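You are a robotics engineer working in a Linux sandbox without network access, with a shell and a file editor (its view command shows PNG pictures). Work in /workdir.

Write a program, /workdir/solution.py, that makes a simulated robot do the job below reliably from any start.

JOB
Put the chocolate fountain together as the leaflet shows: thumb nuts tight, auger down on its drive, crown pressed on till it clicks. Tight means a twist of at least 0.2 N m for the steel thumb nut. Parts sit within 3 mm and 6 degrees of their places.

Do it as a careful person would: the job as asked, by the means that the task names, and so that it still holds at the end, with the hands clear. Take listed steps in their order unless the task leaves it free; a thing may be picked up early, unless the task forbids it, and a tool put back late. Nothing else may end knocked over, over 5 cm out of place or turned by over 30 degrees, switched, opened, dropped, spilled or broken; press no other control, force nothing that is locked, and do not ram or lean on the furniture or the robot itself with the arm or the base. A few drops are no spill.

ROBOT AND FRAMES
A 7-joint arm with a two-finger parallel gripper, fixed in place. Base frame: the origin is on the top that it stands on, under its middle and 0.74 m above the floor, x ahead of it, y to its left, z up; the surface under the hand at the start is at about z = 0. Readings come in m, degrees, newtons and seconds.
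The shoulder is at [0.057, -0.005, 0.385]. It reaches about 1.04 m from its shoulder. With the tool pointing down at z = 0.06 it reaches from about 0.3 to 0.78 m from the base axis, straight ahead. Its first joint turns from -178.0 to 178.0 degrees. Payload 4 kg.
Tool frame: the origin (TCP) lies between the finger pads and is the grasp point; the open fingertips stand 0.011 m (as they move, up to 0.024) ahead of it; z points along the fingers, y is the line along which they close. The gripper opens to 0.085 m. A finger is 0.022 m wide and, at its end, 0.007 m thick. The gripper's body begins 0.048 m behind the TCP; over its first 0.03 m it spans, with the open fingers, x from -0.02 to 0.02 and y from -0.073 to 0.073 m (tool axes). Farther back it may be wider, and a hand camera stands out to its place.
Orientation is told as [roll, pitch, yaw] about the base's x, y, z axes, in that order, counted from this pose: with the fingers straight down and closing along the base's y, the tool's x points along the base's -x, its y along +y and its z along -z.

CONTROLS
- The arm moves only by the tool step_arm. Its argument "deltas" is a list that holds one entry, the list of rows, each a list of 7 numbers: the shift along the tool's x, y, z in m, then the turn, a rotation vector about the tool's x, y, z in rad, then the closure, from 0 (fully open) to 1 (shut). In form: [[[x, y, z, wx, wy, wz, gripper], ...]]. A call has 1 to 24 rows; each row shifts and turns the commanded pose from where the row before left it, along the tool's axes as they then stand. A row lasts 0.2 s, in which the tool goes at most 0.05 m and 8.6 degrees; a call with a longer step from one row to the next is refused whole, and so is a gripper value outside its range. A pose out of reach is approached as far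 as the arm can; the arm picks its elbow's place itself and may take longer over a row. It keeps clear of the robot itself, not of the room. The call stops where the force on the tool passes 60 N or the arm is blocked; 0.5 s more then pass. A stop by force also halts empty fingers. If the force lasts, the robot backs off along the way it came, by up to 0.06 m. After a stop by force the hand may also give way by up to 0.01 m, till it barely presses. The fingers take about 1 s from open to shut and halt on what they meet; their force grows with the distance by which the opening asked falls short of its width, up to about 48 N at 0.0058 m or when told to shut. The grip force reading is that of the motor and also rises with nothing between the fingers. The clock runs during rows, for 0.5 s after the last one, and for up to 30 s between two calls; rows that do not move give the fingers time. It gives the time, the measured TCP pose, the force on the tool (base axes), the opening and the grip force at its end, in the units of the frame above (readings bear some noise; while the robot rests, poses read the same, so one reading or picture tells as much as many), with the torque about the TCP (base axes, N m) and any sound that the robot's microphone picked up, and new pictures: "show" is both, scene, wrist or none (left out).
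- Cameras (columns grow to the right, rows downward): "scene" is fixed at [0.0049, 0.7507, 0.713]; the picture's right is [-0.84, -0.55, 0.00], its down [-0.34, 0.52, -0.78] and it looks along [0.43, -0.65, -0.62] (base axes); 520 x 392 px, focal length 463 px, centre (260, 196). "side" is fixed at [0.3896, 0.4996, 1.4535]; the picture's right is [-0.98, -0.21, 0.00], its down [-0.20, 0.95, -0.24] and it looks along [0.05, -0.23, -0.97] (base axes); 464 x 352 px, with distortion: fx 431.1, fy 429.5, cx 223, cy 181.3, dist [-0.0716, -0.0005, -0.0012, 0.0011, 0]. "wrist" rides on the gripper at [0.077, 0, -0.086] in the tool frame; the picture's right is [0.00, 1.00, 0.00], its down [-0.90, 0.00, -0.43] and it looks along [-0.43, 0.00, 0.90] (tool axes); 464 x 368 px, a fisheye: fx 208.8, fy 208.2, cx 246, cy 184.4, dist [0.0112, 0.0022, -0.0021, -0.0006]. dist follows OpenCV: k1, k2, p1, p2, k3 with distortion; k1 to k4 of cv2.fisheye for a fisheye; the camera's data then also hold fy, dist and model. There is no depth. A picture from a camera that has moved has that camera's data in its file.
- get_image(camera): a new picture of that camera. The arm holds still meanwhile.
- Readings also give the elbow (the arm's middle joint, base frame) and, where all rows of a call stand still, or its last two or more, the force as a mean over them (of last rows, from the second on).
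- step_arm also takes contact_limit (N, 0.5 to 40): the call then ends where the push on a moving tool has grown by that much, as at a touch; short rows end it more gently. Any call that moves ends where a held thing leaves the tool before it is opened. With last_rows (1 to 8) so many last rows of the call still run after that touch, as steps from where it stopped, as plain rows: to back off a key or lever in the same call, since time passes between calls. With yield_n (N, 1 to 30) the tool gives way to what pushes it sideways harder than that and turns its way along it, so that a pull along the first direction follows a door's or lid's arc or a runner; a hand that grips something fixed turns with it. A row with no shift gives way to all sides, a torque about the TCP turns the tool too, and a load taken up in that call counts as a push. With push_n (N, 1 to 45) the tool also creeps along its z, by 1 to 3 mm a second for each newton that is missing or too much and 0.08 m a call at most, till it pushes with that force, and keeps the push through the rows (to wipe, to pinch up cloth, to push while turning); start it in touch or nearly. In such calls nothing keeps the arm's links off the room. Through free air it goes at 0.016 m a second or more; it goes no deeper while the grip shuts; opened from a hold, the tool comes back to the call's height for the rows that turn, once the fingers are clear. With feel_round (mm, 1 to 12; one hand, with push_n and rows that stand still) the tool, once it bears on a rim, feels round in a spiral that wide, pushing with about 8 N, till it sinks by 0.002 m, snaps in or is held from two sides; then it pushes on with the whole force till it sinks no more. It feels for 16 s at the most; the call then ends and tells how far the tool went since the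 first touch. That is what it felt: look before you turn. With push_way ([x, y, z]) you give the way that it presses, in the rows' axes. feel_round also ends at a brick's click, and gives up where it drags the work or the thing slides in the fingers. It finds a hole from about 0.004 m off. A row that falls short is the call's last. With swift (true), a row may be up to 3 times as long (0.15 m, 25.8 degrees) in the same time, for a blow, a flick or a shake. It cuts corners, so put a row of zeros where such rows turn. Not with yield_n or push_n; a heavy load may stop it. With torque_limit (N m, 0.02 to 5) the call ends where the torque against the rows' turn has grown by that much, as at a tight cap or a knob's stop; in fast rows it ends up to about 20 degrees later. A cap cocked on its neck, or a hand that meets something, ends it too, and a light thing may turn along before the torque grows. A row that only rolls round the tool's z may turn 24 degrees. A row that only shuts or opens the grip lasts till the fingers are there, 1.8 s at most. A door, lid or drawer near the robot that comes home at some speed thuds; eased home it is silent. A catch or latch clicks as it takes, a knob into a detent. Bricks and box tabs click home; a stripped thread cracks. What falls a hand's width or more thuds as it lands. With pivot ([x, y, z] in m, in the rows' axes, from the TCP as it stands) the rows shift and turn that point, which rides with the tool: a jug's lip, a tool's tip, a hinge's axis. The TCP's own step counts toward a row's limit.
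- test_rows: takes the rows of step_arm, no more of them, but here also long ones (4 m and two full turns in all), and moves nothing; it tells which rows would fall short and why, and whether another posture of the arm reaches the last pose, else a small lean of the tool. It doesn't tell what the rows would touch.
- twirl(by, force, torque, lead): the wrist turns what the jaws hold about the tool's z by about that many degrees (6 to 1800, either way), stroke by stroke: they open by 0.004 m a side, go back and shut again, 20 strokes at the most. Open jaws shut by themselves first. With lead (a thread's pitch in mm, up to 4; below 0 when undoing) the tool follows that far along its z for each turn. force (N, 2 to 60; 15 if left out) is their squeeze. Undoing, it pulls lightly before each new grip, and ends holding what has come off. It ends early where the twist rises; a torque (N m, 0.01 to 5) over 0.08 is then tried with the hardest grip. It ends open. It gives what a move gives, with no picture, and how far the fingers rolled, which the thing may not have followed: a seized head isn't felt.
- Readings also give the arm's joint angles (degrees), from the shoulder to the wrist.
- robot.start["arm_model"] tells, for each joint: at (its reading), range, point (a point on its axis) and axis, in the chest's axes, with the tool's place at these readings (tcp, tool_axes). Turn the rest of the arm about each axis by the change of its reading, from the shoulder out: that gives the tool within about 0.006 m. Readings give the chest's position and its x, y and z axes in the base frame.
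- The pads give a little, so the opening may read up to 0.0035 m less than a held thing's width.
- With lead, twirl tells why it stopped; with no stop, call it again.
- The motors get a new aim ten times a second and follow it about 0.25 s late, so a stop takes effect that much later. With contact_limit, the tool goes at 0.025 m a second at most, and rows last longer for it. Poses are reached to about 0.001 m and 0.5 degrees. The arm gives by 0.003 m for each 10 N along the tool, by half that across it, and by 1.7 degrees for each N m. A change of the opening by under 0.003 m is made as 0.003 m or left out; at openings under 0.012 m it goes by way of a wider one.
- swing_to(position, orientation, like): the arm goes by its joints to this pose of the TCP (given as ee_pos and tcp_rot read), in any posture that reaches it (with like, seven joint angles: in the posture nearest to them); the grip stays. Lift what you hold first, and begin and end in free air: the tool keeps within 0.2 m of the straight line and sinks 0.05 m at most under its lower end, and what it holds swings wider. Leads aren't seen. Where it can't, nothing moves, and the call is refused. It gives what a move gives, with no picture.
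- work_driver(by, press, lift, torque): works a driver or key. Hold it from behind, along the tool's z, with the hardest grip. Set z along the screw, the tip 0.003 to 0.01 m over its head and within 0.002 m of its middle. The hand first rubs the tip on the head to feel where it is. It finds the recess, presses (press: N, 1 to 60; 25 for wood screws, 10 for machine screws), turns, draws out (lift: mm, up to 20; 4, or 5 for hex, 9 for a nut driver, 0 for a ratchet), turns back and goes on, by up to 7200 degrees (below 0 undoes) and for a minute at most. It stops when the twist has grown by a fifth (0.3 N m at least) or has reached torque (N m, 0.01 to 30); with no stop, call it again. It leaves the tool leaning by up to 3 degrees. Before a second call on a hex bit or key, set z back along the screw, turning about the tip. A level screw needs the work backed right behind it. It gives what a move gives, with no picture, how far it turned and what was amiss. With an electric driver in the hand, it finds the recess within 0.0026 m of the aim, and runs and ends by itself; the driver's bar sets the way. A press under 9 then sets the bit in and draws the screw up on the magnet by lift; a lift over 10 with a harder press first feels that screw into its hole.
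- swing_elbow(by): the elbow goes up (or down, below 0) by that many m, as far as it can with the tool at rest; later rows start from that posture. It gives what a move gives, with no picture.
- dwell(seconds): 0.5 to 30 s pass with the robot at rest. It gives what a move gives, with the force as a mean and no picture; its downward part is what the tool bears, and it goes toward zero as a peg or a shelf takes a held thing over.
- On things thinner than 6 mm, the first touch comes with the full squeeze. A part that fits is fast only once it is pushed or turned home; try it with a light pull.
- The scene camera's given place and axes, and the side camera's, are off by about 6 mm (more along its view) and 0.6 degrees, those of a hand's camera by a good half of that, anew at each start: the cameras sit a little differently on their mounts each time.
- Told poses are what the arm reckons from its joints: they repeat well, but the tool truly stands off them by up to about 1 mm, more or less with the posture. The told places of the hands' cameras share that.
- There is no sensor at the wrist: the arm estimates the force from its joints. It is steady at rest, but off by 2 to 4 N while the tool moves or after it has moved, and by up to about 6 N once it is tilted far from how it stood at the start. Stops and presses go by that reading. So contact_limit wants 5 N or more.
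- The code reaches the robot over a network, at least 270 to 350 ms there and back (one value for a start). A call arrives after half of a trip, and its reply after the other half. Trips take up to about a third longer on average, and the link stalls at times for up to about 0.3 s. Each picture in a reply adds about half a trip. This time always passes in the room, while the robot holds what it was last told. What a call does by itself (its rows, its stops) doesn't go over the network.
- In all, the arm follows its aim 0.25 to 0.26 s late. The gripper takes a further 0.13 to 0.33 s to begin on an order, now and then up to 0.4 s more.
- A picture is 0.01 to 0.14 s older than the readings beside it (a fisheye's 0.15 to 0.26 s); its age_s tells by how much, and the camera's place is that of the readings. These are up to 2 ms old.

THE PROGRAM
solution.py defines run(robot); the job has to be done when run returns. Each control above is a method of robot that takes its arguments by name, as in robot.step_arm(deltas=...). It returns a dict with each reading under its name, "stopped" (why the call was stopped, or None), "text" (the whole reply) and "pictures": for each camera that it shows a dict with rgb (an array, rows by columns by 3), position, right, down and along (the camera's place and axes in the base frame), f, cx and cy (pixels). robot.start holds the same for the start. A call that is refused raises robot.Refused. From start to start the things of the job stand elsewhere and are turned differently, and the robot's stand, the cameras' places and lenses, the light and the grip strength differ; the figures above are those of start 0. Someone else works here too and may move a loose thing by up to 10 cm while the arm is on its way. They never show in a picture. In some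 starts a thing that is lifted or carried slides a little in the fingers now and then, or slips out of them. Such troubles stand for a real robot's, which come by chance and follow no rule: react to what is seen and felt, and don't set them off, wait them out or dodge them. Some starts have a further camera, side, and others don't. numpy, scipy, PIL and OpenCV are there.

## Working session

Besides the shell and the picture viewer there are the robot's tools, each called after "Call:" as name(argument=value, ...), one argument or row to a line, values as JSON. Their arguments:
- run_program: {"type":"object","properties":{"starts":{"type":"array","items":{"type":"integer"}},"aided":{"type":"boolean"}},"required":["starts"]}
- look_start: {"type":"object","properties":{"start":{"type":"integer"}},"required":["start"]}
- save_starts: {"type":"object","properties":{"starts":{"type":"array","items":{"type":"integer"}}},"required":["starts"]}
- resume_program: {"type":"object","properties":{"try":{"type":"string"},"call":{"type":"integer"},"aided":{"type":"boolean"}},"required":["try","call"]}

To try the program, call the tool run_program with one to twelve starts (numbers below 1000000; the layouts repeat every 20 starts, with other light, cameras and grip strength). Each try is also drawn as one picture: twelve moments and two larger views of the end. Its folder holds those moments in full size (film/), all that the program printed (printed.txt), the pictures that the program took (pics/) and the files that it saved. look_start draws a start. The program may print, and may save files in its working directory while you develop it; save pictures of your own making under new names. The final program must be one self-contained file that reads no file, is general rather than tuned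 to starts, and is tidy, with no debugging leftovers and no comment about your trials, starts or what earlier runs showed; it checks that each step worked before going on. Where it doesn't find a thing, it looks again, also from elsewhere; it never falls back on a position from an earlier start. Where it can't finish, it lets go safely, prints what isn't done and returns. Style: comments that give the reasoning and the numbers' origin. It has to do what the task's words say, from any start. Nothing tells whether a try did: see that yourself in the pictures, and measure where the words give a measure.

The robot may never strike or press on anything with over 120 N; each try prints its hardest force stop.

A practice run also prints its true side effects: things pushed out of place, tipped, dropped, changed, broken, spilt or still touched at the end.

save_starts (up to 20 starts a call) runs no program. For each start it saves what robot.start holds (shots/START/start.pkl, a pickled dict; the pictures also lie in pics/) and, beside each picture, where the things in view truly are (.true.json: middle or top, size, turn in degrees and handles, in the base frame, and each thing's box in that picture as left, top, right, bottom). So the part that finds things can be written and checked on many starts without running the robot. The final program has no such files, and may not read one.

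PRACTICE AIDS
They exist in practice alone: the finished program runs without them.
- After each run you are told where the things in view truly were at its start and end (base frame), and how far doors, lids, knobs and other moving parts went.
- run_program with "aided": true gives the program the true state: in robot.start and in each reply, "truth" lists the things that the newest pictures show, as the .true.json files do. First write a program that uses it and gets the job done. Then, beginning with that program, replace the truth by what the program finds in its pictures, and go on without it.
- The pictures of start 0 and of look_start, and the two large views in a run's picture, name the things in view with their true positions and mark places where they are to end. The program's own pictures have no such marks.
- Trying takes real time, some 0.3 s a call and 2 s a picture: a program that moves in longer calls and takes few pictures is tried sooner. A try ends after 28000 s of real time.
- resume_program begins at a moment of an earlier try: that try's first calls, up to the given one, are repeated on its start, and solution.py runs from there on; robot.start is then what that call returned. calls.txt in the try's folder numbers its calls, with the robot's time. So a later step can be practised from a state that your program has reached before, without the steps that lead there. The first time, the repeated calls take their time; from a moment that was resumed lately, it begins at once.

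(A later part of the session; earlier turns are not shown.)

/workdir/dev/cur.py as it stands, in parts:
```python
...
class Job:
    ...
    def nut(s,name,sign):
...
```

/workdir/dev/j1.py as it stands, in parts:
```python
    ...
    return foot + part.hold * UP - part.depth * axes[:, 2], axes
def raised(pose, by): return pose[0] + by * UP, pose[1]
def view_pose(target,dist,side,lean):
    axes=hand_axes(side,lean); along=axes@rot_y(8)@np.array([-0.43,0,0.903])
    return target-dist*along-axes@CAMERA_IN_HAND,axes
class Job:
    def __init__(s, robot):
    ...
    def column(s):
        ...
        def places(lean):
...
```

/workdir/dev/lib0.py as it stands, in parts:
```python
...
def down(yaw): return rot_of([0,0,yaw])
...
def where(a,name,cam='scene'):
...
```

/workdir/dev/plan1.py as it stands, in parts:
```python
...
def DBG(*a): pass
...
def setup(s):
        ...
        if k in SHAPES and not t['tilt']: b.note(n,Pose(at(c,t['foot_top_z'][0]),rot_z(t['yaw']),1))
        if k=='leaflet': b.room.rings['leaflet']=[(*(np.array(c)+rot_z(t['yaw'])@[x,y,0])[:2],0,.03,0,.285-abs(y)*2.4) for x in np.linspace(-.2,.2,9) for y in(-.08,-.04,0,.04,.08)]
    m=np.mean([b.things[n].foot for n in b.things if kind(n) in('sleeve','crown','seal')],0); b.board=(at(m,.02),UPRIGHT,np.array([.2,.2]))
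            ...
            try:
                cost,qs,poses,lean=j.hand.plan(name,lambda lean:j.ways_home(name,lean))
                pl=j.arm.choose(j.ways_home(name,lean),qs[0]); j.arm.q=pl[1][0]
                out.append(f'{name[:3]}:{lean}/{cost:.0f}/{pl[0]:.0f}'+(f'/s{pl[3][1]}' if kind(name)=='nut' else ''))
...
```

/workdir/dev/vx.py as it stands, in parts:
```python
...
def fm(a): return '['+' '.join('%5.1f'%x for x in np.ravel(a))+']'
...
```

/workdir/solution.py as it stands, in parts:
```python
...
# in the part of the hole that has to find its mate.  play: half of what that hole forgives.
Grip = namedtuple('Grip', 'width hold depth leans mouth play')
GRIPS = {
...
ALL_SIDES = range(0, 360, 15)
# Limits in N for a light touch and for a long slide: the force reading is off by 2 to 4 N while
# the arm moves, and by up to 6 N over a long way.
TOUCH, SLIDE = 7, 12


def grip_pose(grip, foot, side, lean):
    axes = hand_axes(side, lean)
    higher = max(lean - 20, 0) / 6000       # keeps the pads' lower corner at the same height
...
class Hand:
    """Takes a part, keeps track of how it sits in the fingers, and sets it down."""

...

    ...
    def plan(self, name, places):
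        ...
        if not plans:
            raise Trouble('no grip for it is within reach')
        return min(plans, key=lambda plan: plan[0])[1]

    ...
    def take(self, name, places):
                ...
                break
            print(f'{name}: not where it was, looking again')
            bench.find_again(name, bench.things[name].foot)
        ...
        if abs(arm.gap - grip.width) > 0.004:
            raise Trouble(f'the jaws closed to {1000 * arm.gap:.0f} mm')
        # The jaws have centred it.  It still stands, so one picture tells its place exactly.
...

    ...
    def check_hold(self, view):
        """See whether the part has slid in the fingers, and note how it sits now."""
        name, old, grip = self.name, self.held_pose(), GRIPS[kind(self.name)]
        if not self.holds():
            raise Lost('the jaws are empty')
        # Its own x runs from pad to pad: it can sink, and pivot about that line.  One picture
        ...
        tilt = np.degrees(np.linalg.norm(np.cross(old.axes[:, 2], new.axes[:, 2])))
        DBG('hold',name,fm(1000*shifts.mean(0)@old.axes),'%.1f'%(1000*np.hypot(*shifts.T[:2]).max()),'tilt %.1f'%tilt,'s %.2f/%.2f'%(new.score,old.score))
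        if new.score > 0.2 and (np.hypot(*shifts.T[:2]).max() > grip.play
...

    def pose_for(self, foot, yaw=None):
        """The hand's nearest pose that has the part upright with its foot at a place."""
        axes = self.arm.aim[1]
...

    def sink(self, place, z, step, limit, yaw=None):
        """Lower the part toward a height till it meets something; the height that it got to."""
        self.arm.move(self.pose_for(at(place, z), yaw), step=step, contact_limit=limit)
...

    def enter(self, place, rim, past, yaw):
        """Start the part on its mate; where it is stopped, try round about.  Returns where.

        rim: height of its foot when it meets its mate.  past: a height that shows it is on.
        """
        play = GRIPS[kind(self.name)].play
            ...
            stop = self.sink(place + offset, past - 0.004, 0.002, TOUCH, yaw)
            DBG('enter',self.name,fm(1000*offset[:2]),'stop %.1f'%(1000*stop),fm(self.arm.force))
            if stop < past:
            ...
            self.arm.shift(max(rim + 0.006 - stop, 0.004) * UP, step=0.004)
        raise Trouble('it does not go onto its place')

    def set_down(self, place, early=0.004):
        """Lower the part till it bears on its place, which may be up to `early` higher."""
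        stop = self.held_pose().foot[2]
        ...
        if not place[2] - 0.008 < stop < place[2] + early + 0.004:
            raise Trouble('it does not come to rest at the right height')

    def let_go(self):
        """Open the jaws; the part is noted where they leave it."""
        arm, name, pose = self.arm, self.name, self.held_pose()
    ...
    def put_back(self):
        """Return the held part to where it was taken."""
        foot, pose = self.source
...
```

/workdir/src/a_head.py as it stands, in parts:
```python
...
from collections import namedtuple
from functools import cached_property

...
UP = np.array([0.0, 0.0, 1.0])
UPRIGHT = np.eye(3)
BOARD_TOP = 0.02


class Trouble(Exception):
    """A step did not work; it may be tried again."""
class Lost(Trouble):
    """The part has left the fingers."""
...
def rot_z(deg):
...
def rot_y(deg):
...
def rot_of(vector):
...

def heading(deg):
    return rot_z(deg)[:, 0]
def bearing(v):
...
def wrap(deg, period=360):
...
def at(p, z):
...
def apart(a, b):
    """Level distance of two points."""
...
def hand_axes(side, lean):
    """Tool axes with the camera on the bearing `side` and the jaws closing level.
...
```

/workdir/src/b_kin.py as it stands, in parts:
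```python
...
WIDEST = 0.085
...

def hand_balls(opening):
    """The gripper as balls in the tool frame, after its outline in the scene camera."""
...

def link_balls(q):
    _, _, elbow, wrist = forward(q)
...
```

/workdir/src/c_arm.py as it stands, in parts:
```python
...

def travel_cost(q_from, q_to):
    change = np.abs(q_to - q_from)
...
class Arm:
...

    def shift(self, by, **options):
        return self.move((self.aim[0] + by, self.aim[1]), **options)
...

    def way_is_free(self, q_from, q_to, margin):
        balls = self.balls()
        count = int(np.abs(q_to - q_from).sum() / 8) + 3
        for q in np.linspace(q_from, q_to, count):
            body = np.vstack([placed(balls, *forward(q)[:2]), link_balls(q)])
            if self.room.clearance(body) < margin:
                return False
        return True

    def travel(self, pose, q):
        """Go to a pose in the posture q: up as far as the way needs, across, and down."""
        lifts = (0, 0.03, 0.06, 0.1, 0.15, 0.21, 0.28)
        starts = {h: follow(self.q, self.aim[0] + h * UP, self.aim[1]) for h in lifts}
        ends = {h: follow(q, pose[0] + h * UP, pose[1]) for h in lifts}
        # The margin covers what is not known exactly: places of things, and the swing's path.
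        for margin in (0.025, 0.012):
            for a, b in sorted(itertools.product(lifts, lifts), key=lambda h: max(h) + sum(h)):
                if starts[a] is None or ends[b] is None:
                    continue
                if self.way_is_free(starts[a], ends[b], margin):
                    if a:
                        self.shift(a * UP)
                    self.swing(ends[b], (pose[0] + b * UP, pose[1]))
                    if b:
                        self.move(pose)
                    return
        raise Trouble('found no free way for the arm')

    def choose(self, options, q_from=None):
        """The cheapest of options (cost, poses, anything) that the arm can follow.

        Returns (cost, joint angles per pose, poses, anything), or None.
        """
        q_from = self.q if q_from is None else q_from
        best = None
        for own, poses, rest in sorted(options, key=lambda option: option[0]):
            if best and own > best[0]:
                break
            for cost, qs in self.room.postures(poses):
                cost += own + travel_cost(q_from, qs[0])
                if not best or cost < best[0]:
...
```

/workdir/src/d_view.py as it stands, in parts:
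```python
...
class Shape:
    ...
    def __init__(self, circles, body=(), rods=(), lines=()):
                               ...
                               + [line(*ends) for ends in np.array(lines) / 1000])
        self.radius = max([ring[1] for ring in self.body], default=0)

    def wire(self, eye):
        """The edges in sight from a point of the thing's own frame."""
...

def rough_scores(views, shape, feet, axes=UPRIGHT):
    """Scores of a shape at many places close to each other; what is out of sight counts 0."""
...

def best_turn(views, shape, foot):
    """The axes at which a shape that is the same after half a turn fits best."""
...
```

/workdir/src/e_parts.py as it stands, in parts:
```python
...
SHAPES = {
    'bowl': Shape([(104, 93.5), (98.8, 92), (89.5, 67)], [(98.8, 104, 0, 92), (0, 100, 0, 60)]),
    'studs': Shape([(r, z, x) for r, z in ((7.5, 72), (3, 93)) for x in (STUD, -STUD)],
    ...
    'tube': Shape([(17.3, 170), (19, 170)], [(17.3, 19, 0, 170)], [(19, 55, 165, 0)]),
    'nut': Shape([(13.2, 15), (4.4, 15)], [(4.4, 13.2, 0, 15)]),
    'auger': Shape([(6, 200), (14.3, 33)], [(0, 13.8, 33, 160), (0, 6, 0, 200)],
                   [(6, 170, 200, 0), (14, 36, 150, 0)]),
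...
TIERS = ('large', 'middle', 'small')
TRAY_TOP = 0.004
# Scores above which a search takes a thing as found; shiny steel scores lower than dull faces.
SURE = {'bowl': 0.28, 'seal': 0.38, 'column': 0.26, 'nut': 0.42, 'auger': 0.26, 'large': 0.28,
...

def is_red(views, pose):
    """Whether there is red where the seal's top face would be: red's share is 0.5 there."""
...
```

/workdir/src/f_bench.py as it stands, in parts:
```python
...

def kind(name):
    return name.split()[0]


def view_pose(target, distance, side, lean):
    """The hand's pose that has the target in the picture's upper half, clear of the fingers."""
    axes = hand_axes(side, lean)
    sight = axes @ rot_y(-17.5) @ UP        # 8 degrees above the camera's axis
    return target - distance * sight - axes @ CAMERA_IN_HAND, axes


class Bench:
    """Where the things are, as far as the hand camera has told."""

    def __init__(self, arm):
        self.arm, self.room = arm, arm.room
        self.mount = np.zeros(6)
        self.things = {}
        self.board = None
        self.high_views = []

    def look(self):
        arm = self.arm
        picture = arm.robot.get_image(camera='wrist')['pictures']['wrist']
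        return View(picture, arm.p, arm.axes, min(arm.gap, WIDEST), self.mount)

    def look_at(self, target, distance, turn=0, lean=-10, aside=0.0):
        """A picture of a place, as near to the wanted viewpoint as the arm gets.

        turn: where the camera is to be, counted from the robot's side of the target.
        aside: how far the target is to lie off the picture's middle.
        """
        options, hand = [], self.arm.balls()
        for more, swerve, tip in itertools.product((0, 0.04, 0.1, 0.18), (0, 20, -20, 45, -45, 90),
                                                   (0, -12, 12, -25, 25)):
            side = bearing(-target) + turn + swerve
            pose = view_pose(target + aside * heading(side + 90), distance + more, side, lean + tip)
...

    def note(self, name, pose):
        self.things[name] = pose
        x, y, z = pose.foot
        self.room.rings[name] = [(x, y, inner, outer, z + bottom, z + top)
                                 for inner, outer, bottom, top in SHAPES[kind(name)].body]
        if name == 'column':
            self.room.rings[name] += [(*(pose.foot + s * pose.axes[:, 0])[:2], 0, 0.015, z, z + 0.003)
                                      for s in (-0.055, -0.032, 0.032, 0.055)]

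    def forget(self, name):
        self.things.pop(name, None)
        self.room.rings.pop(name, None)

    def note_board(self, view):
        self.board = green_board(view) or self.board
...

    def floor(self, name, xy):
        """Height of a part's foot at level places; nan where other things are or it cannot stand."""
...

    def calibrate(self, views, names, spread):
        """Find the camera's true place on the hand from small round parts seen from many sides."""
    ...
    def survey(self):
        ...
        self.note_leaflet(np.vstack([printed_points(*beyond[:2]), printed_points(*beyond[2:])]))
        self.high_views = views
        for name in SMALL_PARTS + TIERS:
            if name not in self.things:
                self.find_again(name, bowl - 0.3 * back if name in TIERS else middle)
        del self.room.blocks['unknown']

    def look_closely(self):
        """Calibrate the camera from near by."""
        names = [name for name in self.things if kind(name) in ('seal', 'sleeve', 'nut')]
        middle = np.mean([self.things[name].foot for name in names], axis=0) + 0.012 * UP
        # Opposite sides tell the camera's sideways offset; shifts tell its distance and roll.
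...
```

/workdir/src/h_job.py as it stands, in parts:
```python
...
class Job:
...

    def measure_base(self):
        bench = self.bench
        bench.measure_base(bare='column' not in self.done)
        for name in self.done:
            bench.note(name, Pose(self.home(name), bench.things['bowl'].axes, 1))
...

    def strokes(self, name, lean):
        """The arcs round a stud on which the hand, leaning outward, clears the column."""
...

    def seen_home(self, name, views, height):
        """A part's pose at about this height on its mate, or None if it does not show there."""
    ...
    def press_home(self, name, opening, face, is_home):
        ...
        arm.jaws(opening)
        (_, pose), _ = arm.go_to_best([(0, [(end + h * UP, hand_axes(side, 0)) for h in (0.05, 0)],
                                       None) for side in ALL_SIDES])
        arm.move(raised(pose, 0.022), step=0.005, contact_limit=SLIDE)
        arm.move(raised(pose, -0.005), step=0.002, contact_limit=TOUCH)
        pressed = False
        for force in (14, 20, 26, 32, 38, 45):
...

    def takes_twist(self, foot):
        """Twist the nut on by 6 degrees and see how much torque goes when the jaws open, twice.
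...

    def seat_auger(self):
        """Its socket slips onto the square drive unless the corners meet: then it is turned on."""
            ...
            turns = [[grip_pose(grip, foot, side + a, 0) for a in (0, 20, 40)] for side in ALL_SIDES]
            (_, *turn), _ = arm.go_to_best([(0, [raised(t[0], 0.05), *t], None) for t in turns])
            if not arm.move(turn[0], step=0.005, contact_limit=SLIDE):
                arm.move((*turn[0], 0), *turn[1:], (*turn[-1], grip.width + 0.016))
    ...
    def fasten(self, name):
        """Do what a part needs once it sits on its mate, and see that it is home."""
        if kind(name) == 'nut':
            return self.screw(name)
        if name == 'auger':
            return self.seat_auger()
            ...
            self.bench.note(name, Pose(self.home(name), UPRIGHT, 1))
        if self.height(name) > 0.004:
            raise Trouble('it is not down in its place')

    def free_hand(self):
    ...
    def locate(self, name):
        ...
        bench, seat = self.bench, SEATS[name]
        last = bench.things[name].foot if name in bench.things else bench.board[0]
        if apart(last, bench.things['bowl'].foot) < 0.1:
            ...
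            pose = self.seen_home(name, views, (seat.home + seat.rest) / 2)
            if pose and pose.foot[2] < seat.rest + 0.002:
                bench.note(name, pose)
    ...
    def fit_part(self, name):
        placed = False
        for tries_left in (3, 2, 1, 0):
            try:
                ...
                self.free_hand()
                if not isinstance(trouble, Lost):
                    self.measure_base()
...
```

Call:
run_program(
  starts=[21,41],
  aided=true,
)

```text
start 21: the program ran to its end; ended at 88 s after 24 calls; force stops 0; side effects: none; picture: runs/021_start21/film.png
truly, at the start (base frame, m): chocolate fountain base middle [0.46, 0.149, 0.047], turned 49.0 degrees; shaft seal middle [0.301, 0.262, 0.024], turned 121.0 degrees; fountain column middle [0.258, 0.295, 0.042], turned 117.0 degrees; fountain auger middle [0.048, 0.308, 0.104], turned 120.0 degrees; large fountain tier middle [0.628, -0.177, 0.025], turned 136.0 degrees; spacer sleeve middle [0.23, 0.222, 0.032], turned 126.0 degrees; middle fountain tier middle [0.614, -0.022, 0.025], turned 136.0 degrees; spacer sleeve middle [0.184, 0.32, 0.032], turned 122.0 degrees; small fountain tier middle [0.747, -0.074, 0.025], turned 136.0 degrees; fountain crown middle [0.133, 0.368, 0.034], turned 121.0 degrees; steel thumb nut middle [0.281, 0.354, 0.028], turned -5.0 degrees; steel thumb nut middle [0.219, 0.399, 0.028], turned 121.0 degrees; fountain parts board middle [0.17, 0.288, 0.01], turned 121.0 degrees
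truly, at the end (base frame, m): chocolate fountain base middle [0.46, 0.149, 0.047], turned 49.0 degrees; shaft seal middle [0.301, 0.262, 0.024], turned 121.0 degrees; fountain column middle [0.258, 0.295, 0.042], turned 117.0 degrees; fountain auger middle [0.048, 0.308, 0.104], turned 120.0 degrees; large fountain tier middle [0.628, -0.177, 0.025], turned 136.0 degrees; spacer sleeve middle [0.23, 0.222, 0.032], turned 126.0 degrees; middle fountain tier middle [0.614, -0.022, 0.025], turned 136.0 degrees; spacer sleeve middle [0.184, 0.32, 0.032], turned 122.0 degrees; small fountain tier middle [0.747, -0.074, 0.025], turned 136.0 degrees; fountain crown middle [0.133, 0.368, 0.034], turned 121.0 degrees; steel thumb nut middle [0.281, 0.354, 0.028], turned -5.0 degrees; steel thumb nut middle [0.219, 0.399, 0.028], turned 121.0 degrees; fountain parts board middle [0.17, 0.288, 0.01], turned 121.0 degrees
the column is not to be found
bowl [456.2 147.6 0.0] 0.41
seal [301.2 261.5 20.0] 0.60
sleeve 1 [230.0 221.9 20.0] 0.33
sleeve 2 [183.4 321.4 20.0] 0.32
auger [48.0 308.3 4.0] 0.50
crown [132.7 367.4 20.0] 0.33
nut 1 [219.3 399.4 20.0] 0.61
nut 2 [280.2 354.0 20.0] 0.54
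large [625.4 -174.2 4.0] 0.39
middle [613.2 -20.2 4.0] 0.41
small [745.4 -73.5 4.0] 0.37

start 41: the program ran to its end; ended at 87 s after 24 calls; force stops 0; side effects: none; picture: runs/021_start41/film.png
truly, at the start (base frame, m): chocolate fountain base middle [0.46, 0.149, 0.047], turned 49.0 degrees; shaft seal middle [0.301, 0.262, 0.024], turned 121.0 degrees; fountain column middle [0.258, 0.295, 0.042], turned 117.0 degrees; fountain auger middle [0.048, 0.308, 0.104], turned 120.0 degrees; large fountain tier middle [0.628, -0.177, 0.025], turned 136.0 degrees; spacer sleeve middle [0.23, 0.222, 0.032], turned 126.0 degrees; middle fountain tier middle [0.614, -0.022, 0.025], turned 136.0 degrees; spacer sleeve middle [0.184, 0.32, 0.032], turned 122.0 degrees; small fountain tier middle [0.747, -0.074, 0.025], turned 136.0 degrees; fountain crown middle [0.133, 0.368, 0.034], turned 121.0 degrees; steel thumb nut middle [0.281, 0.354, 0.028], turned -5.0 degrees; steel thumb nut middle [0.219, 0.399, 0.028], turned 121.0 degrees
truly, at the end (base frame, m): chocolate fountain base middle [0.46, 0.149, 0.047], turned 49.0 degrees; shaft seal middle [0.301, 0.262, 0.024], turned 121.0 degrees; fountain column middle [0.258, 0.295, 0.042], turned 117.0 degrees; fountain auger middle [0.048, 0.308, 0.104], turned 120.0 degrees; large fountain tier middle [0.628, -0.177, 0.025], turned 136.0 degrees; spacer sleeve middle [0.23, 0.222, 0.032], turned 126.0 degrees; middle fountain tier middle [0.614, -0.022, 0.025], turned 136.0 degrees; spacer sleeve middle [0.184, 0.32, 0.032], turned 122.0 degrees; small fountain tier middle [0.747, -0.074, 0.025], turned 136.0 degrees; fountain crown middle [0.133, 0.368, 0.034], turned 121.0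 degrees; steel thumb nut middle [0.281, 0.354, 0.028], turned -5.0 degrees; steel thumb nut middle [0.219, 0.399, 0.028], turned 121.0 degrees; fountain parts board middle [0.17, 0.288, 0.01], turned 121.0 degrees
the column is not to be found
bowl [462.6 152.1 0.0] 0.45
seal [300.2 260.8 20.0] 0.56
sleeve 1 [182.8 319.8 20.0] 0.33
sleeve 2 [230.1 221.7 20.0] 0.37
auger [47.5 307.4 4.0] 0.52
crown [132.2 366.1 20.0] 0.36
nut 1 [218.4 398.2 20.0] 0.74
nut 2 [279.6 353.0 20.0] 0.63
large [632.4 -180.2 4.0] 0.29
middle [619.6 -24.9 4.0] 0.39
small [752.3 -78.8 4.0] 0.31
```

```bash
cd /workdir && cp -r src src_v1 && python3 - <<'E'
import re
def sub(f,a,b):
    s=open(f).read(); assert s.count(a)==1,(f,a,s.count(a)); open(f,'w').write(s.replace(a,b))
def cut(f,a,b,new):
    s=open(f).read(); i=s.index(a); j=s.index(b,i) if b else len(s); open(f,'w').write(s[:i]+new+s[j:])
f='src/a_head.py'
sub(f,"from functools import cached_property","from functools import cached_property, lru_cache")
sub(f,"BOARD_TOP = 0.02\n","BOARD_TOP, TRAY_TOP, BOWL_FLOOR = 0.02, 0.004, 0.06\n")
sub(f,'''def heading(deg):''','''def heading(deg):''')
f='src/b_kin.py'
sub(f,"def hand_balls(opening):","@lru_cache\ndef hand_balls(opening):")
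sub(f,'''def link_balls(q):''','''def raised(pose, by):
    return pose[0] + by * UP, pose[1]


def link_balls(q):''')
f='src/c_arm.py'
sub(f,'''def travel_cost(q_from, q_to):''','''# Limits in N for a light touch and for a long slide: the force reading is off by 2 to 4 N while
# the arm moves, and by up to 6 N over a long way.
TOUCH, SLIDE = 7, 12


def travel_cost(q_from, q_to):''')
sub(f,'''    def shift(self, by, **options):''','''    def touch_down(self, pose):
        """Sink till something is met, which should be at about this pose."""
        self.move(raised(pose, 0.022), step=0.005, contact_limit=SLIDE)
        self.move(raised(pose, -0.005), step=0.002, contact_limit=TOUCH)

    def shift(self, by, **options):''')
cut(f,"    def way_is_free(",None,'''    def way_is_free(self, q_from, q_to, margin):
        balls = self.balls()
        # Links that are near the pole already may stay as near.
        own = min(margin, self.room.clearance(link_balls(q_from)) - 0.003)
        return all(self.room.clearance(placed(balls, *forward(q)[:2])) > margin
                   and self.room.clearance(link_balls(q)) > own
                   for q in np.linspace(q_from, q_to, int(np.abs(q_to - q_from).sum() / 8) + 3))

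    def travel(self, pose, q):
        """Go to a pose in the posture q: up as far as the way needs, across, and down.

        Returns false, and stays, if there is no free way.
        """
        lifts = (0, 0.03, 0.06, 0.1, 0.15, 0.21, 0.28)
        starts = {h: follow(self.q, *raised(self.aim, h)) for h in lifts}
        ends = {h: follow(q, *raised(pose, h)) for h in lifts}
        # The margin covers what is not known exactly: places of things, and the swing's path.
        for margin in (0.025, 0.012):
            for a, b in sorted(itertools.product(lifts, lifts), key=lambda h: max(h) + sum(h)):
                if starts[a] is None or ends[b] is None:
                    continue
                if self.way_is_free(starts[a], ends[b], margin):
                    if a:
                        self.shift(a * UP)
                    self.swing(ends[b], raised(pose, b))
                    if b:
                        self.move(pose)
                    return True
        return False

    def ranked(self, options, q_from):
        """Options (cost, poses, anything) in each posture that follows them, the cheapest first."""
        waiting = []
        for own, poses, extra in sorted(options, key=lambda option: option[0]):
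            while waiting and waiting[0].cost <= own:
                yield waiting.pop(0)
            if np.isfinite(own):
                waiting += [Way(own + cost + travel_cost(q_from, qs[0]), qs[0], poses, extra)
                            for cost, qs in self.room.postures(poses)]
                waiting.sort(key=lambda way: way.cost)
        yield from waiting

    def go_to_best(self, options):
        """Travel to the first pose of the cheapest option that there is a free way to."""
        for way in itertools.islice(self.ranked(options, self.q), 40):
            if self.travel(way.poses[0], way.q):
                return way
        raise Trouble('the arm finds no way there')


''')
sub(f,'''TOUCH, SLIDE = 7, 12

''','''TOUCH, SLIDE = 7, 12

Way = namedtuple('Way', 'cost q poses extra')

''')
f='src/d_view.py'
sub(f,"        self.radius = max([ring[1] for ring in self.body], default=0)\n","        self.radius = max([ring[1] for ring in self.body], default=0)\n        self.height = self.edges[:, 2].max()\n")
cut(f,"def rough_scores(","def best_turn(",'''def rough_scores(views, shape, feet, axes, coarse=1):
    """Scores of a shape at many places close to each other; what is out of sight counts 0."""
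    total = np.zeros(len(feet))
    for view in views:
        wire = shape.wire((view.origin - feet.mean(axis=0)) @ axes)
        wire = wire[::len(wire) // 70 + 1]
        total += view.edge_match(feet[:, None] + wire[:, :3] @ axes.T, wire[:, 3:] @ axes.T,
                                 blur=0.6 * coarse).mean(axis=1)
    return total


def search(views, shape, centre, reach, floor, tilt):
    """Likely poses of a round shape that stands (tilt 0) or lies, the best first.

    floor gives for level places the height of its foot, or nan where it cannot be.
    """
    # Steps of 1.5 pixels; a long shape that lies needs many headings and gets by with 3 pixels.
    coarse = 2 if tilt and shape.height > 0.1 else 1
    step = 0.007 * coarse * min(np.linalg.norm(view.origin - centre) for view in views)
    ticks = np.arange(-reach, reach, step)
    grid = np.dstack(np.meshgrid(centre[0] + ticks, centre[1] + ticks, 0.0, indexing='ij'))
    grid[..., 2] = floor(grid[..., :2])
    found = []
    for yaw in range(0, 360, 15 if coarse == 1 else 5) if tilt else (0,):
        axes = rot_z(yaw) @ rot_of([np.radians(tilt), 0, 0])
        feet, scores = grid - at(axes[:, 2], 0) * shape.height / 2, np.zeros(grid.shape[:2])
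        for i, j in itertools.product(range(0, len(ticks), 24), repeat=2):
            tile, free = feet[i:i + 24, j:j + 24], np.isfinite(grid[i:i + 24, j:j + 24, 2])
            if free.any():
                scores[i:i + 24, j:j + 24][free] = rough_scores(views, shape, tile[free], axes,
                                                                coarse)
        peaks = (scores == maximum_filter(scores, 7)) & (scores > 0.4 * scores.max())
        found += [Pose(foot, axes, score) for foot, score in zip(feet[peaks], scores[peaks])]
    return sorted(found, key=lambda pose: -pose.score)


''')
f='src/e_parts.py'
sub(f,"[(98.8, 104, 0, 92), (0, 100, 0, 60)]),","[(98.8, 104, 0, 92)]),")
sub(f,"    'nut': Shape([(13.2, 15), (4.4, 15)], [(4.4, 13.2, 0, 15)]),\n","""    'nut': Shape([(13.2, 15), (4.3, 15), (13.2, 5), (7.8, 0), (4.3, 0)],
                 [(4.3, 13.2, 5, 15), (4.3, 7.8, 0, 5)], [(13.2, 6, 14, 0)]),
""")
sub(f,"TRAY_TOP = 0.004\n","""# What can come to lie on its side: its tilt then, and the height of its foot over the ground.
LYING = {'column': (91.8, 0.0244), 'auger': (90, 0.014), 'sleeve': (90, 0.0228),
         'nut': (90, 0.0128)}
""")
sub(f,"def is_red(",'''def kind(name):
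    return name.split()[0]


def stands(pose):
    return pose.axes[2, 2] > 0.7


def lies(pose):
    return abs(pose.axes[2, 2]) < 0.7


def leeway(name, pose, mm):
    """The spread for the fit of a resting part whose place may be off by some mm."""
    spin = min(mm, 2) * (name == 'column')          # the rest are round
    if not lies(pose):
        return mm, mm, 0, 0, 0, spin
    swerve = mm if SHAPES[kind(name)].height > 0.1 else 3 * mm
    return mm, 0.2 * mm, 1.5 * mm, 0.15 * mm, swerve, 3 * spin


def body_balls(name):
    """A part as balls about its foot."""
    rods = []
    for inner, outer, bottom, top in SHAPES[kind(name)].body:
        radius = min((outer - inner) / 2 + 0.002, 0.012)
        inset = min(radius, (top - bottom) / 2)
        rods += [beads(at((outer - radius) * heading(a), bottom + inset),
                       at((outer - radius) * heading(a), top - inset), max(radius, 0.005))
                 for a in range(0, 360, 45)]
    if name == 'column':
        rods.append(beads((-0.058, 0, 0.006), (0.058, 0, 0.006), 0.012))
    return np.vstack(rods)


def is_red(''')
f='src/f_bench.py'
sub(f,'''def kind(name):
    return name.split()[0]


''','')
cut(f,"    def note(self","    def forget(",'''    def note(self, name, pose):
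        self.things[name] = pose
        x, y, z = pose.foot
        if stands(pose):
            rings = [(x, y, inner, outer, z + bottom, z + top)
                     for inner, outer, bottom, top in SHAPES[kind(name)].body]
            rings += [(*(pose.foot + s * pose.axes[:, 0])[:2], 0, 0.015, z, z + 0.003)
                      for s in (-0.055, -0.032, 0.032, 0.055) if name == 'column']
        else:
            rings = [(x, y, 0, r, z - r, z + r)
                     for x, y, z, r in placed(body_balls(name), pose.foot, pose.axes)]
        self.room.rings[name] = rings

''')
cut(f,"    def floor(self","    def calibrate(",'''    def floor(self, name, xy, lying):
        """Height of a part's foot at level places; nan where it cannot be."""
        on_board, radius = self.on_board(xy), SHAPES[kind(name)].radius
        z = np.where(on_board, BOARD_TOP, TRAY_TOP if name in TIERS else 0)
        if name == 'auger' and not lying:           # it stands only in its hole in the board
            z = np.where(on_board, 0.004, np.nan)
        for other, pose in self.things.items():
            middle = pose.foot + SHAPES[kind(other)].height / 2 * pose.axes[:, 2]
            off = np.linalg.norm(xy - middle[:2], axis=-1)
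            if other != name:
                z[off < SHAPES[kind(other)].radius + 0.7 * radius] = np.nan
            if other == 'bowl' and kind(name) in ('seal', 'nut') and self.high_views:
                z[off < 0.075] = BOWL_FLOOR         # where one may have dropped
        return z + LYING[kind(name)][1] if lying else z

    def find(self, name, views, centre, reach, lying=False):
        """Look for a thing round a place and note it; true if it is there."""
        shape, found = SHAPES[kind(name)], []
        any_turn = name == 'column' and not lying
        for guess in search(views, SHAPES['tube'] if any_turn else shape, centre, reach,
                            lambda xy: self.floor(name, xy, lying),
                            LYING[kind(name)][0] if lying else 0)[:16 if lying else 8]:
            axes = best_turn(views, shape, guess.foot) if any_turn else guess.axes
            pose = fit(views, shape, guess.foot, axes, leeway(name, guess, 2.5))
            if pose.score > SURE[kind(name)] and is_red(views, pose) == (name == 'seal'):
                found.append(pose)
        if found:
            self.note(name, max(found, key=lambda pose: pose.score))
        return bool(found)

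''')
sub(f,'''        self.high_views = views
        for name in SMALL_PARTS + TIERS:
            if name not in self.things:
                self.find_again(name, bowl - 0.3 * back if name in TIERS else middle)
''','''        for name in SMALL_PARTS + TIERS:
            if name not in self.things:
                self.find_again(name, bowl - 0.3 * back if name in TIERS else middle)
        self.high_views = views
''')
sub(f,"""        names = [name for name in self.things if kind(name) in ('seal', 'sleeve', 'nut')]
""","""        names = [name for name, pose in self.things.items()
                 if kind(name) in ('seal', 'sleeve', 'nut') and stands(pose)]
""")
cut(f,"    def measure_base(",None,'''    def measure_base(self, shown):
        """Measure the base from opposite sides, so that errors of the camera's mount cancel.

        shown: what tells its turn, the bare 'studs' or the 'column'; None if that is hidden.
        """
        for _ in range(2):
            old = self.things['bowl']
            views = [self.look_at(at(old.foot, 0.075), 0.2 if shown == 'studs' else 0.3, turn, -17)
                     for turn in (70, -70)]
            bowl = fit(views, SHAPES['bowl'], old.foot, UPRIGHT, (4, 4, 0, 0, 0, 0))
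            if bowl.score > SURE['bowl']:
                break
            self.find_again('bowl', old.foot)
        else:
            raise Trouble('the base cannot be measured')
        turn = 0
        if shown:
            shape, foot = SHAPES[shown], at(bowl.foot, 0 if shown == 'studs' else 0.072)
            axes = fit(views, shape, foot, best_turn(views, shape, foot),
                       (0.3, 0.3, 0, 0, 0, 2)).axes
            turn = wrap(bearing(axes[:, 0]) - bearing(old.axes[:, 0]), 180)     # studs keep order
        DBG('base moved',fm(1000*(bowl.foot-old.foot)[:2]),'turn %.1f'%turn,'%.2f'%bowl.score)
        self.note('bowl', bowl._replace(axes=rot_z(turn) @ old.axes))

    def still_there(self, name, view):
        """Measure a resting part afresh in a close picture; false if it has left its place."""
        old, shape = self.things[name], SHAPES[kind(name)]
        pose = fit([view], shape, old.foot, old.axes, leeway(name, old, 3))
        if kind(name) == 'nut' or (name == 'auger' and lies(old)):
            # From afar, these look the same when turned end for end.
            other = fit([view], shape, old.foot + shape.height * old.axes[:, 2],
                        old.axes @ rot_y(180), leeway(name, old, 3))
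            DBG('ends',name,'%.2f %.2f'%(pose.score,other.score))
            pose = other if other.score > pose.score + 0.04 else pose
        DBG('there',name,fm(1000*(pose.foot-old.foot)),'%.2f'%pose.score)
        if pose.score < 0.7 * SURE[kind(name)]:
            return False
        self.note(name, pose)
        return True

    def find_again(self, name, near):
        """Look for a part round a place, then farther off, each time from two sides."""
        self.forget(name)
        for distance, reach, turns in ((0.3, 0.14, (0, 70)), (0.45, 0.3, (-70, 30))):
            views = [self.look_at(at(near, 0.02), distance, turn) for turn in turns]
            if self.find(name, views, near, reach) or (
                    kind(name) in LYING and self.find(name, views, near, reach, lying=True)):
                DBG('found',name,fm(1000*self.things[name].foot),fm(self.things[name].axes[:,2]),'%.2f'%self.things[name].score)
                return
        raise Trouble(f'the {kind(name)} is not to be found')


''')
E
cat > src/g_hand.py <<'E'
# ---------------------------------------------------------------------------- handling parts

# width: as the jaws read it.  hold: height of the grip above the part's foot.  depth: how far
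# ahead of the TCP that point lies.  leans: of the hand, the preferred one first.  mouth: height
# in the part of the hole that has to find its mate.  play: half of what that hole forgives.
Grip = namedtuple('Grip', 'width hold depth leans mouth play')
GRIPS = {
    'seal': Grip(0.026, 0.0065, 0.0205, (0, 8, -8), 0, 0.002),
    'column': Grip(0.038, 0.152, 0.008, (15, 22, 8, 30), 0, 0.0008),
    'nut': Grip(0.026, 0.011, 0.018, (20, 26, 32, 38, 44), 0, 0.001),
    'auger': Grip(0.012, 0.188, 0.018, (0, 10, -10, 18, -18), 0, 0.002),
    # What goes down the column is held from the side, so that the palm passes the auger's tip.
    'large': Grip(0.045, 0.040, 0.011, (-62, -66, -58), 0.0245, 0.0012),
    'middle': Grip(0.045, 0.040, 0.011, (-54, -58, -50, -62), 0.0245, 0.0012),
    'small': Grip(0.045, 0.040, 0.011, (-42, -35, -50, -58), 0.0245, 0.0012),
    'sleeve': Grip(0.0455, 0.018, 0.011, (-56, -60, -52, -45, -64), 0, 0.0012),
    'crown': Grip(0.055, 0.022, 0.010, (0, 8, -8, 16), 0, 0.0015),
}
# A long part that lies is gripped at a slant and brought upright on the way; the column is then
# held nearer to its balance.
LYING_GRIPS = {'column': GRIPS['column']._replace(hold=0.1, leans=(45, 52, 40, 60)),
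               'auger': GRIPS['auger']._replace(leans=(45, -45, 35, -55, 55, -65))}
ALL_SIDES = range(0, 360, 15)


def grip_pose(grip, foot, side, lean, top=UP):
    """The hand's pose on a part whose axis points along `top`."""
    axes = hand_axes(side, lean)
    # The pads, 0.022 wide, keep their lower corner 2 mm above the part's foot.
    corner = (fingertip(grip.width) - grip.depth) * -axes[2, 2] + 0.011 * abs(axes[2, 0])
    return foot + max(grip.hold, corner + 0.002) * top - grip.depth * axes[:, 2], axes


class Hand:
    """Takes a part, keeps track of how it sits in the fingers, and sets it down."""

    def __init__(self, bench):
        self.bench, self.arm, self.room = bench, bench.arm, bench.room
        self.name = None        # of the held part
        self.part = None        # its Pose in the tool frame
        self.source = None      # the hand's pose where it was taken
        self.grip = None

    def opening(self, spare):
        return min(self.grip.width + spare, WIDEST)

    def crowding(self, pose, lift, spare, skip):
        """A cost for how near the open hand comes to other things on its way down to a pose."""
        ground = 'board' if self.bench.on_board(pose[0] + 0.018 * pose[1][:, 2]) else 'table'
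        hand = hand_balls(self.opening(spare))
        gap = min(self.room.clearance(placed(hand, *raised(pose, h)), (ground, *skip))
                  for h in np.linspace(0, lift, 4))
        return 3000 * max(0, 0.012 - gap) if gap > 0.003 else np.inf

    def ways_to_take(self, name, lean):
        """The ways down onto a part that give the hand this lean once the part is upright."""
        part = self.bench.things[name]
        if lies(part):
            side, tipped = bearing(part.axes[:, 2]) + 180 * (lean > 0), lean - 90 * np.sign(lean)
            poses = [grip_pose(self.grip, part.foot, side, tipped, part.axes[:, 2])]
        else:
            across = bearing(part.axes[:, 1])
            poses = [grip_pose(self.grip, part.foot, side, lean)
                     for side in ((across, across + 180) if name == 'column' else ALL_SIDES)]
        return [(self.crowding(pose, 0.06, 0.024, [name]), [raised(pose, 0.06), pose], lean)
                for pose in poses]

    def ways_to_tip(self, name):
        """The ways to grip a small fallen part leaning one way, and set it down leaning the other.

        That turns it by a right angle: from upside down onto its side, and from there upright.
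        """
        part, shape = self.bench.things[name], SHAPES[kind(name)]
        top, ways = part.axes[:, 2], []
        ground = part.foot[2] - (LYING[kind(name)][1] if lies(part) else shape.height)
        spot = part.foot + 0.014 * top      # the least height at which slanted pads can hold
        for side, lean in itertools.product([bearing(top)] if lies(part) else ALL_SIDES, (45, -45)):
            side += 180 * (lean < 0)        # the hand starts on the side of the part's top
            first = grip_pose(GRIPS['nut'], at(spot, max(spot[2] - 0.014, ground)), side, lean)
            over, last = (grip_pose(GRIPS['nut'], at(spot, ground), side, a) for a in (0, -lean))
            ways.append((sum(self.crowding(p, 0.06, 0.024, [name]) for p in (first, over, last)),
                         [raised(first, 0.06), first, raised(over, 0.06), last], None))
        return ways

    def best_lean(self, name, places):
        """The lean that suits both where the part is and places(lean), where it is to go."""
        arm, costs = self.arm, {}
        for rank, lean in enumerate(self.grip.leans):
            if costs and min(costs.values()) < 25 * rank + 60:
                break
            pick = next(arm.ranked(self.ways_to_take(name, lean), arm.q), None)
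            place = pick and next(arm.ranked(places(lean), pick.q), None)
            if place:
                costs[lean] = pick.cost + place.cost + 25 * rank
        if not costs:
            raise Trouble('no grip for it is within reach')
        return min(costs, key=costs.get)

    def come_to(self, name, ways):
        """Bring the open jaws round a part.  Returns the poses that follow in the chosen way,
        moved as the part was seen to be, or None if it is not as it was noted."""
        arm, bench = self.arm, self.bench
        old = bench.things[name]
        arm.jaws(self.opening(0.024))
        _, *poses = arm.go_to_best(ways).poses
        if bench.still_there(name, bench.look()):
            new = bench.things[name]
            if new.axes[:, 2] @ old.axes[:, 2] < 0:
                return None
            turn = rot_z(bearing(new.axes[:, 0]) - bearing(old.axes[:, 0]))
            poses = [(new.foot + turn @ (p - old.foot), turn @ axes) for p, axes in poses]
            arm.move(raised(poses[0], 0.04))
            if (not arm.move(poses[0], step=0.005, contact_limit=10)
                    and bench.still_there(name, bench.look())
                    and np.linalg.norm(bench.things[name].foot - new.foot) < 0.005):
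                return poses
            arm.move(raised(poses[0], 0.06))
        print(f'{name}: not where it was, looking again')
        bench.find_again(name, middle_of(name, old))
        return None

    def lift(self, name):
        """Shut the jaws on a part, note how it sits in them, and lift it."""
        arm, bench = self.arm, self.bench
        self.source = arm.aim
        arm.jaws(max(self.grip.width - 0.012, 0))       # far enough under its width for full force
        if abs(arm.gap - self.grip.width) > 0.004:
            raise Trouble(f'the jaws closed to {1000 * arm.gap:.0f} mm')
        # The jaws have centred it.  It still rests, so one picture tells its place exactly.
        part, across = bench.things[name], arm.axes[:, 1]
        held = part.foot + part.axes[:, 2] * (part.axes[:, 2] @ (arm.p - part.foot))
        turn = 0 if name == 'column' else wrap(bearing(across) - bearing(part.axes[:, 0]), 180)
        bench.forget(name)
        self.name = name
        self.hold(fit([bench.look()], SHAPES[kind(name)],
                      part.foot - across * (across @ (held - arm.p)), rot_z(turn) @ part.axes,
                      leeway(name, part, 0.6)))
        arm.shift(0.06 * UP, step=0.015)

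    def take(self, name, places):
        """Pick a part up so that it can go to places(lean); returns that lean."""
        arm, bench = self.arm, self.bench
        for _ in range(9):          # a nut that lies upside down takes four rounds
            part, self.grip = bench.things[name], GRIPS[kind(name)]
            if stands(part) or name in LYING_GRIPS:
                self.grip = self.grip if stands(part) else LYING_GRIPS[name]
                lean = self.best_lean(name, places)
                if self.come_to(name, self.ways_to_take(name, lean)):
                    self.lift(name)
                    return lean
            elif poses := self.come_to(name, self.ways_to_tip(name)):
                print(f'{name}: it has fallen over, turning it up')
                self.lift(name)
                arm.move(poses[1], raised(poses[2], 0.04), turn=6)
                arm.touch_down(poses[2])
                self.let_go()
                self.withdraw()
                bench.find_again(name, middle_of(name, part))
        raise Trouble('could not get hold of it')

    def hold(self, pose):
        arm = self.arm
        self.part = Pose((pose.foot - arm.p) @ arm.axes, arm.axes.T @ pose.axes, pose.score)
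        arm.load = placed(body_balls(self.name), self.part.foot, self.part.axes)

    def held_pose(self):
        arm = self.arm
        return Pose(arm.p + arm.axes @ self.part.foot, arm.axes @ self.part.axes, self.part.score)

    def holds(self):
        return bool(self.name) and abs(self.arm.gap - self.grip.width) < 0.006

    def check_hold(self, view):
        """See whether the part has slid in the fingers, and note how it sits now."""
        name, old, grip = self.name, self.held_pose(), self.grip
        if not self.holds():
            raise Lost('the jaws are empty')
        # Its own x runs from pad to pad: it can sink, and pivot about that line.  One picture
        # tells distance poorly, so a shift along the line of sight is read as sinking.
        pivot, spin = {'auger': (0.5, 0), 'nut': (0.5, 0), 'column': (1.5, 2)}.get(kind(name), (2, 0))
        new = fit([view], SHAPES[kind(name)], old.foot, old.axes, (0.5, 0.3, 3, pivot, 0.2, spin))
        if new.score < 0.7 * old.score:
            wide = fit([view], SHAPES[kind(name)], old.foot, old.axes,
                       (0.7, 3, 6, 3.5 * pivot, 0.5, spin))
            new = wide if wide.score > new.score + 0.05 else new
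        holes = np.array([[side * STUD / 1000 * (name == 'column'), 0, grip.mouth]
                          for side in (1, -1)])
        shifts = new.foot - old.foot + holes @ (new.axes - old.axes).T
        sunk, aside = abs(shifts[0, 2]), np.hypot(*shifts.T[:2]).max()
        tilt = np.degrees(np.linalg.norm(np.cross(old.axes[:, 2], new.axes[:, 2])))
        DBG('hold',name,fm(1000*shifts.mean(0)@old.axes),'%.1f'%(1000*aside),'tilt %.1f'%tilt,'s %.2f/%.2f'%(new.score,old.score))
        if new.score < 0.2:
            return
        if sunk > 0.0025 and kind(name) in ('column', 'nut'):
            # Their holes forgive less than such a reading may be off: they get a new grip.
            raise Trouble('it has slid in the fingers')
        if aside > grip.play or sunk > 0.003 or tilt > 5:
            self.hold(new._replace(score=old.score))

    def pose_for(self, foot, yaw=None):
        """The hand's nearest pose that has the part upright with its foot at a place."""
        axes = self.arm.aim[1]
        axes = rot_of(np.cross(axes @ self.part.axes[:, 2], UP)) @ axes
        if yaw is not None:
            axes = rot_z(wrap(yaw - bearing(axes @ self.part.axes[:, 0]), 180)) @ axes
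        return foot - axes @ self.part.foot, axes

    def sink(self, place, z, step, limit, yaw=None):
        """Lower the part toward a height till it meets something; the height that it got to."""
        self.arm.move(self.pose_for(at(place, z), yaw), step=step, contact_limit=limit)
        return self.held_pose().foot[2]

    def enter(self, place, rim, past, yaw):
        """Start the part on its mate; where it is stopped, try round about.  Returns where.

        rim: height of its foot when it meets its mate.  past: a height that shows it is on.
        """
        offsets = [np.zeros(3)] + [2 * self.grip.play * ring * heading(a + 30 * ring)
                                   for ring in (1, 2) for a in (0, 180, 60, 240, 120, 300)]
        for offset in offsets:
            self.sink(place + offset, rim + 0.008, 0.005, SLIDE, yaw)
            self.check_hold(self.bench.look())
            self.sink(place + offset, rim + 0.006, 0.005, SLIDE, yaw)
            stop = self.sink(place + offset, past - 0.004, 0.002, TOUCH, yaw)
            DBG('enter',self.name,fm(1000*offset[:2]),'stop %.1f'%(1000*stop),fm(self.arm.force))
            if stop < past:
                return place + offset
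            self.arm.shift(max(rim + 0.006 - stop, 0.004) * UP, step=0.004)
        raise Trouble('it does not go onto its place')

    def set_down(self, place, early):
        """Lower the part till it bears on its place, which may be up to `early` higher."""
        stop = self.held_pose().foot[2]
        for _ in range(4):          # rubbing on the way down can end a move as a touch does
            if stop > place[2] + early + 0.006:
                stop = self.sink(place, place[2] + early + 0.003, 0.005, SLIDE)
        for _ in range(3):
            stop = self.sink(place, place[2] - 0.010, 0.002, TOUCH)
            DBG('down',self.name,'stop %.1f'%(1000*(stop-place[2])),fm(self.arm.force))
            if stop < place[2] + early:
                break
        if not place[2] - 0.008 < stop < place[2] + early + 0.005:
            raise Trouble('it does not come to rest at the right height')

    def let_go(self):
        """Open the jaws; the part is noted where they leave it."""
        self.bench.note(self.name, self.held_pose())
        self.name, self.arm.load = None, None
        self.arm.jaws(self.opening(0.016))

    def withdraw(self):
        arm = self.arm
        back = arm.aim[0] - 0.03 * arm.aim[1][:, 2]
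        arm.move((back, arm.aim[1]), (back + 0.03 * UP, arm.aim[1]), step=0.015)

    def put_back(self):
        """Return the held part to where it was taken."""
        self.arm.go_to_best([(0, [raised(self.source, 0.06), self.source], None)])
        self.arm.touch_down(self.source)
        self.let_go()


E
python3 - <<'E'
def sub(f,a,b):
    s=open(f).read(); assert s.count(a)==1,(f,a,s.count(a)); open(f,'w').write(s.replace(a,b))
def cut(f,a,b,new):
    s=open(f).read(); i=s.index(a); j=s.index(b,i) if b else len(s); open(f,'w').write(s[:i]+new+s[j:])
sub('/workdir/src/e_parts.py','def leeway(','''def middle_of(name, pose):
    return pose.foot + SHAPES[kind(name)].height / 2 * pose.axes[:, 2]


def leeway(''')
sub('/workdir/src/f_bench.py','''            middle = pose.foot + SHAPES[kind(other)].height / 2 * pose.axes[:, 2]
            off = np.linalg.norm(xy - middle[:2], axis=-1)
''','''            off = np.linalg.norm(xy - middle_of(other, pose)[:2], axis=-1)
''')
f='/workdir/src/h_job.py'
sub(f,"        bench.measure_base(bare='column' not in self.done)\n","""        bench.measure_base('studs' if 'column' not in self.done else
                           'column' if 'nut 2' not in self.done else None)
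""")
cut(f,"    def strokes(","    def seen_home(",'''    def sides_of_stud(self, name, lean):
        """The first and the last side of a stud from which a leaning hand clears the column."""
        outward = bearing(self.home(name) - self.bench.things['bowl'].foot)
        free = max(60, lean + 38)           # this leaves 4 mm
        return outward + free, outward - free

    def ways_home(self, name, lean):
        """The ways in which the hand can come down with a part on its home."""
        hand, seat, home = self.hand, SEATS[name], self.home(name)
        lift = (AUGER_TOP if 'auger' in self.done else seat.rim) + 0.03 - seat.home
        if kind(name) == 'nut':
            poses = [grip_pose(hand.grip, home, side, lean)
                     for side in np.linspace(*self.sides_of_stud(name, lean), 9)]
            return [(4 * abs(index - 4), [raised(pose, lift), pose], None)
                    for index, pose in enumerate(poses)]
        across = bearing(self.bench.things['bowl'].axes[:, 1])
        poses = [grip_pose(hand.grip, home, side, lean)
                 for side in ((across, across + 180) if name == 'column' else ALL_SIDES)]
        mates = {'auger': ['column'], 'crown': ['column', 'auger']}.get(name, [])
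        return [(hand.crowding(pose, lift, 0.016, [name, *mates]), [raised(pose, lift), pose], None)
                for pose in poses]

    def base_shift(self, view):
        """How the base seems to lie off its noted place from here.

        The arm's own error changes with its posture, by up to 1 mm; more is a false reading.
        """
        bowl = self.bench.things['bowl']
        seen = fit([view], SHAPES['bowl'], bowl.foot, UPRIGHT, (1, 1, 0, 0, 0, 0))
        DBG('base',fm(1000*(seen.foot-bowl.foot)[:2]),'%.2f'%seen.score)
        if seen.score < 0.15:
            raise Trouble('the base is not where it was')
        return (seen.foot - bowl.foot) * (apart(seen.foot, bowl.foot) < 0.0012)

    def place(self, name):
        """Fetch a part, start it on its mate, lower it till it bears and let go."""
        hand, seat = self.hand, SEATS[name]
        lean = hand.take(name, lambda lean: self.ways_home(name, lean))
        self.arm.go_to_best(self.ways_home(name, lean))
        view = self.bench.look()
        hand.check_hold(view)
        in_bowl = kind(name) in ('seal', 'column', 'nut')
        aim = self.home(name) + (self.base_shift(view) if in_bowl else self.correction)
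        yaw = bearing(self.bench.things['bowl'].axes[:, 0]) if name == 'column' else None
        aim = hand.enter(aim, seat.rim, seat.past, yaw)
        if not in_bowl and name != 'auger':
            self.correction = (self.correction + aim - self.home(name)) / 2
        hand.set_down(aim, seat.rest - seat.home)
        hand.let_go()
        hand.withdraw()

''')
sub(f,'''        (_, pose), _ = arm.go_to_best([(0, [(end + h * UP, hand_axes(side, 0)) for h in (0.05, 0)],
                                       None) for side in ALL_SIDES])
        arm.move(raised(pose, 0.022), step=0.005, contact_limit=SLIDE)
        arm.move(raised(pose, -0.005), step=0.002, contact_limit=TOUCH)
''','''        _, pose = arm.go_to_best([(0, [(end + h * UP, hand_axes(side, 0)) for h in (0.05, 0)], None)
                                  for side in ALL_SIDES]).poses
        arm.touch_down(pose)
''')
cut(f,"    def takes_twist(","    def seat_auger(",'''    def strokes(self, name):
        """The arcs round a stud along which the hand may turn its nut."""
        ways = []
        for lean, span in itertools.product(GRIPS['nut'].leans, (90, 45)):  # flats are 45 apart
            first, last = self.sides_of_stud(name, lean)
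            for index, side in enumerate(np.linspace(first, last + span, 5)):
                poses = [grip_pose(GRIPS['nut'], self.home(name), side - span * share, lean)
                         for share in (0, 0.5, 1)]
                ways.append((2.5 * (90 - span) + 1.5 * lean + 5 * abs(index - 2),
                             [raised(poses[0], 0.06), *poses], (side, span, lean)))
        return ways

    def measure_nut(self, name, views):
        """Note where a nut is on its stud, if the pictures show it well; true if they do."""
        foot = self.bench.things[name].foot
        pose = fit(views, SHAPES['nut'], foot, UPRIGHT, (1, 1, 1.5, 0, 0, 0))
        DBG('nut',fm(1000*(pose.foot-foot)),'z %.1f'%(1000*pose.foot[2]),'%.2f'%pose.score,fm(self.arm.force))
        if pose.score > 0.3:
            self.bench.note(name, pose)
        return pose.score > 0.3

    def pries_jaws(self, poses):
        """Turn the shut jaws through the poses one by one; true if the nut forces them apart.

        The torque reading is too coarse to prove a nut tight, but the jaws are not: they press
        its flats, 10 mm wide, with 38 N or more, so it takes 0.38 N m to turn them off these.
        """
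        gaps = [self.arm.gap]
        for pose in poses:
            self.arm.move(pose)
            gaps.append(self.arm.gap)
            if gaps[-1] > min(gaps) + 0.0008:       # the corners are 2 mm wider than the flats
                DBG('pried',fm(1000*np.array(gaps)))
                return True
        DBG('not pried',fm(1000*np.array(gaps)))
        return False

    def screw(self, name):
        """Turn a nut down its stud, stroke by stroke, till it is tight."""
        arm, bench, home = self.arm, self.bench, SEATS[name].home
        arm.jaws(NUT_LOOSE)
        first, span, lean = arm.go_to_best(self.strokes(name)).extra

        def hand_at(turned):
            foot = bench.things[name].foot - turned / 360 * PITCH * UP
            return grip_pose(GRIPS['nut'], foot, first - turned, lean)

        def arc(start, end):
            return [hand_at(a) for a in np.linspace(start, end, int(abs(end - start) / 8.3) + 2)[1:]]

        def turned():
            return wrap(first - bearing(np.cross(UP, arm.aim[1][:, 1])))

        if arm.move(hand_at(0), step=0.005, contact_limit=SLIDE):
            raise Trouble('the jaws do not get round it')
        back, stiff = [], False
        for stroke in range(12 * 360 // span):          # the thread has six and a half turns
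            arm.move(*back, hand_at(0), (*hand_at(0), NUT_SHUT), turn=8.5)
            if arm.gap < GRIPS['nut'].width - 0.004:
                raise Trouble('it is not on its stud')
            foot, views = bench.things[name].foot, []
            if stiff or foot[2] <= home:
                if self.pries_jaws(arc(0, span)):
                    break
                stiff = False
            else:
                # Now and then, pictures from both ends of a stroke keep the jaws on the nut.
                views = [bench.look()] if stroke % 6 == 0 else []
                stiff = arm.move(*arc(0, span), turn=8.5, torque_limit=0.4)
                if stiff: DBG('stop',stroke,'%.0f'%turned())
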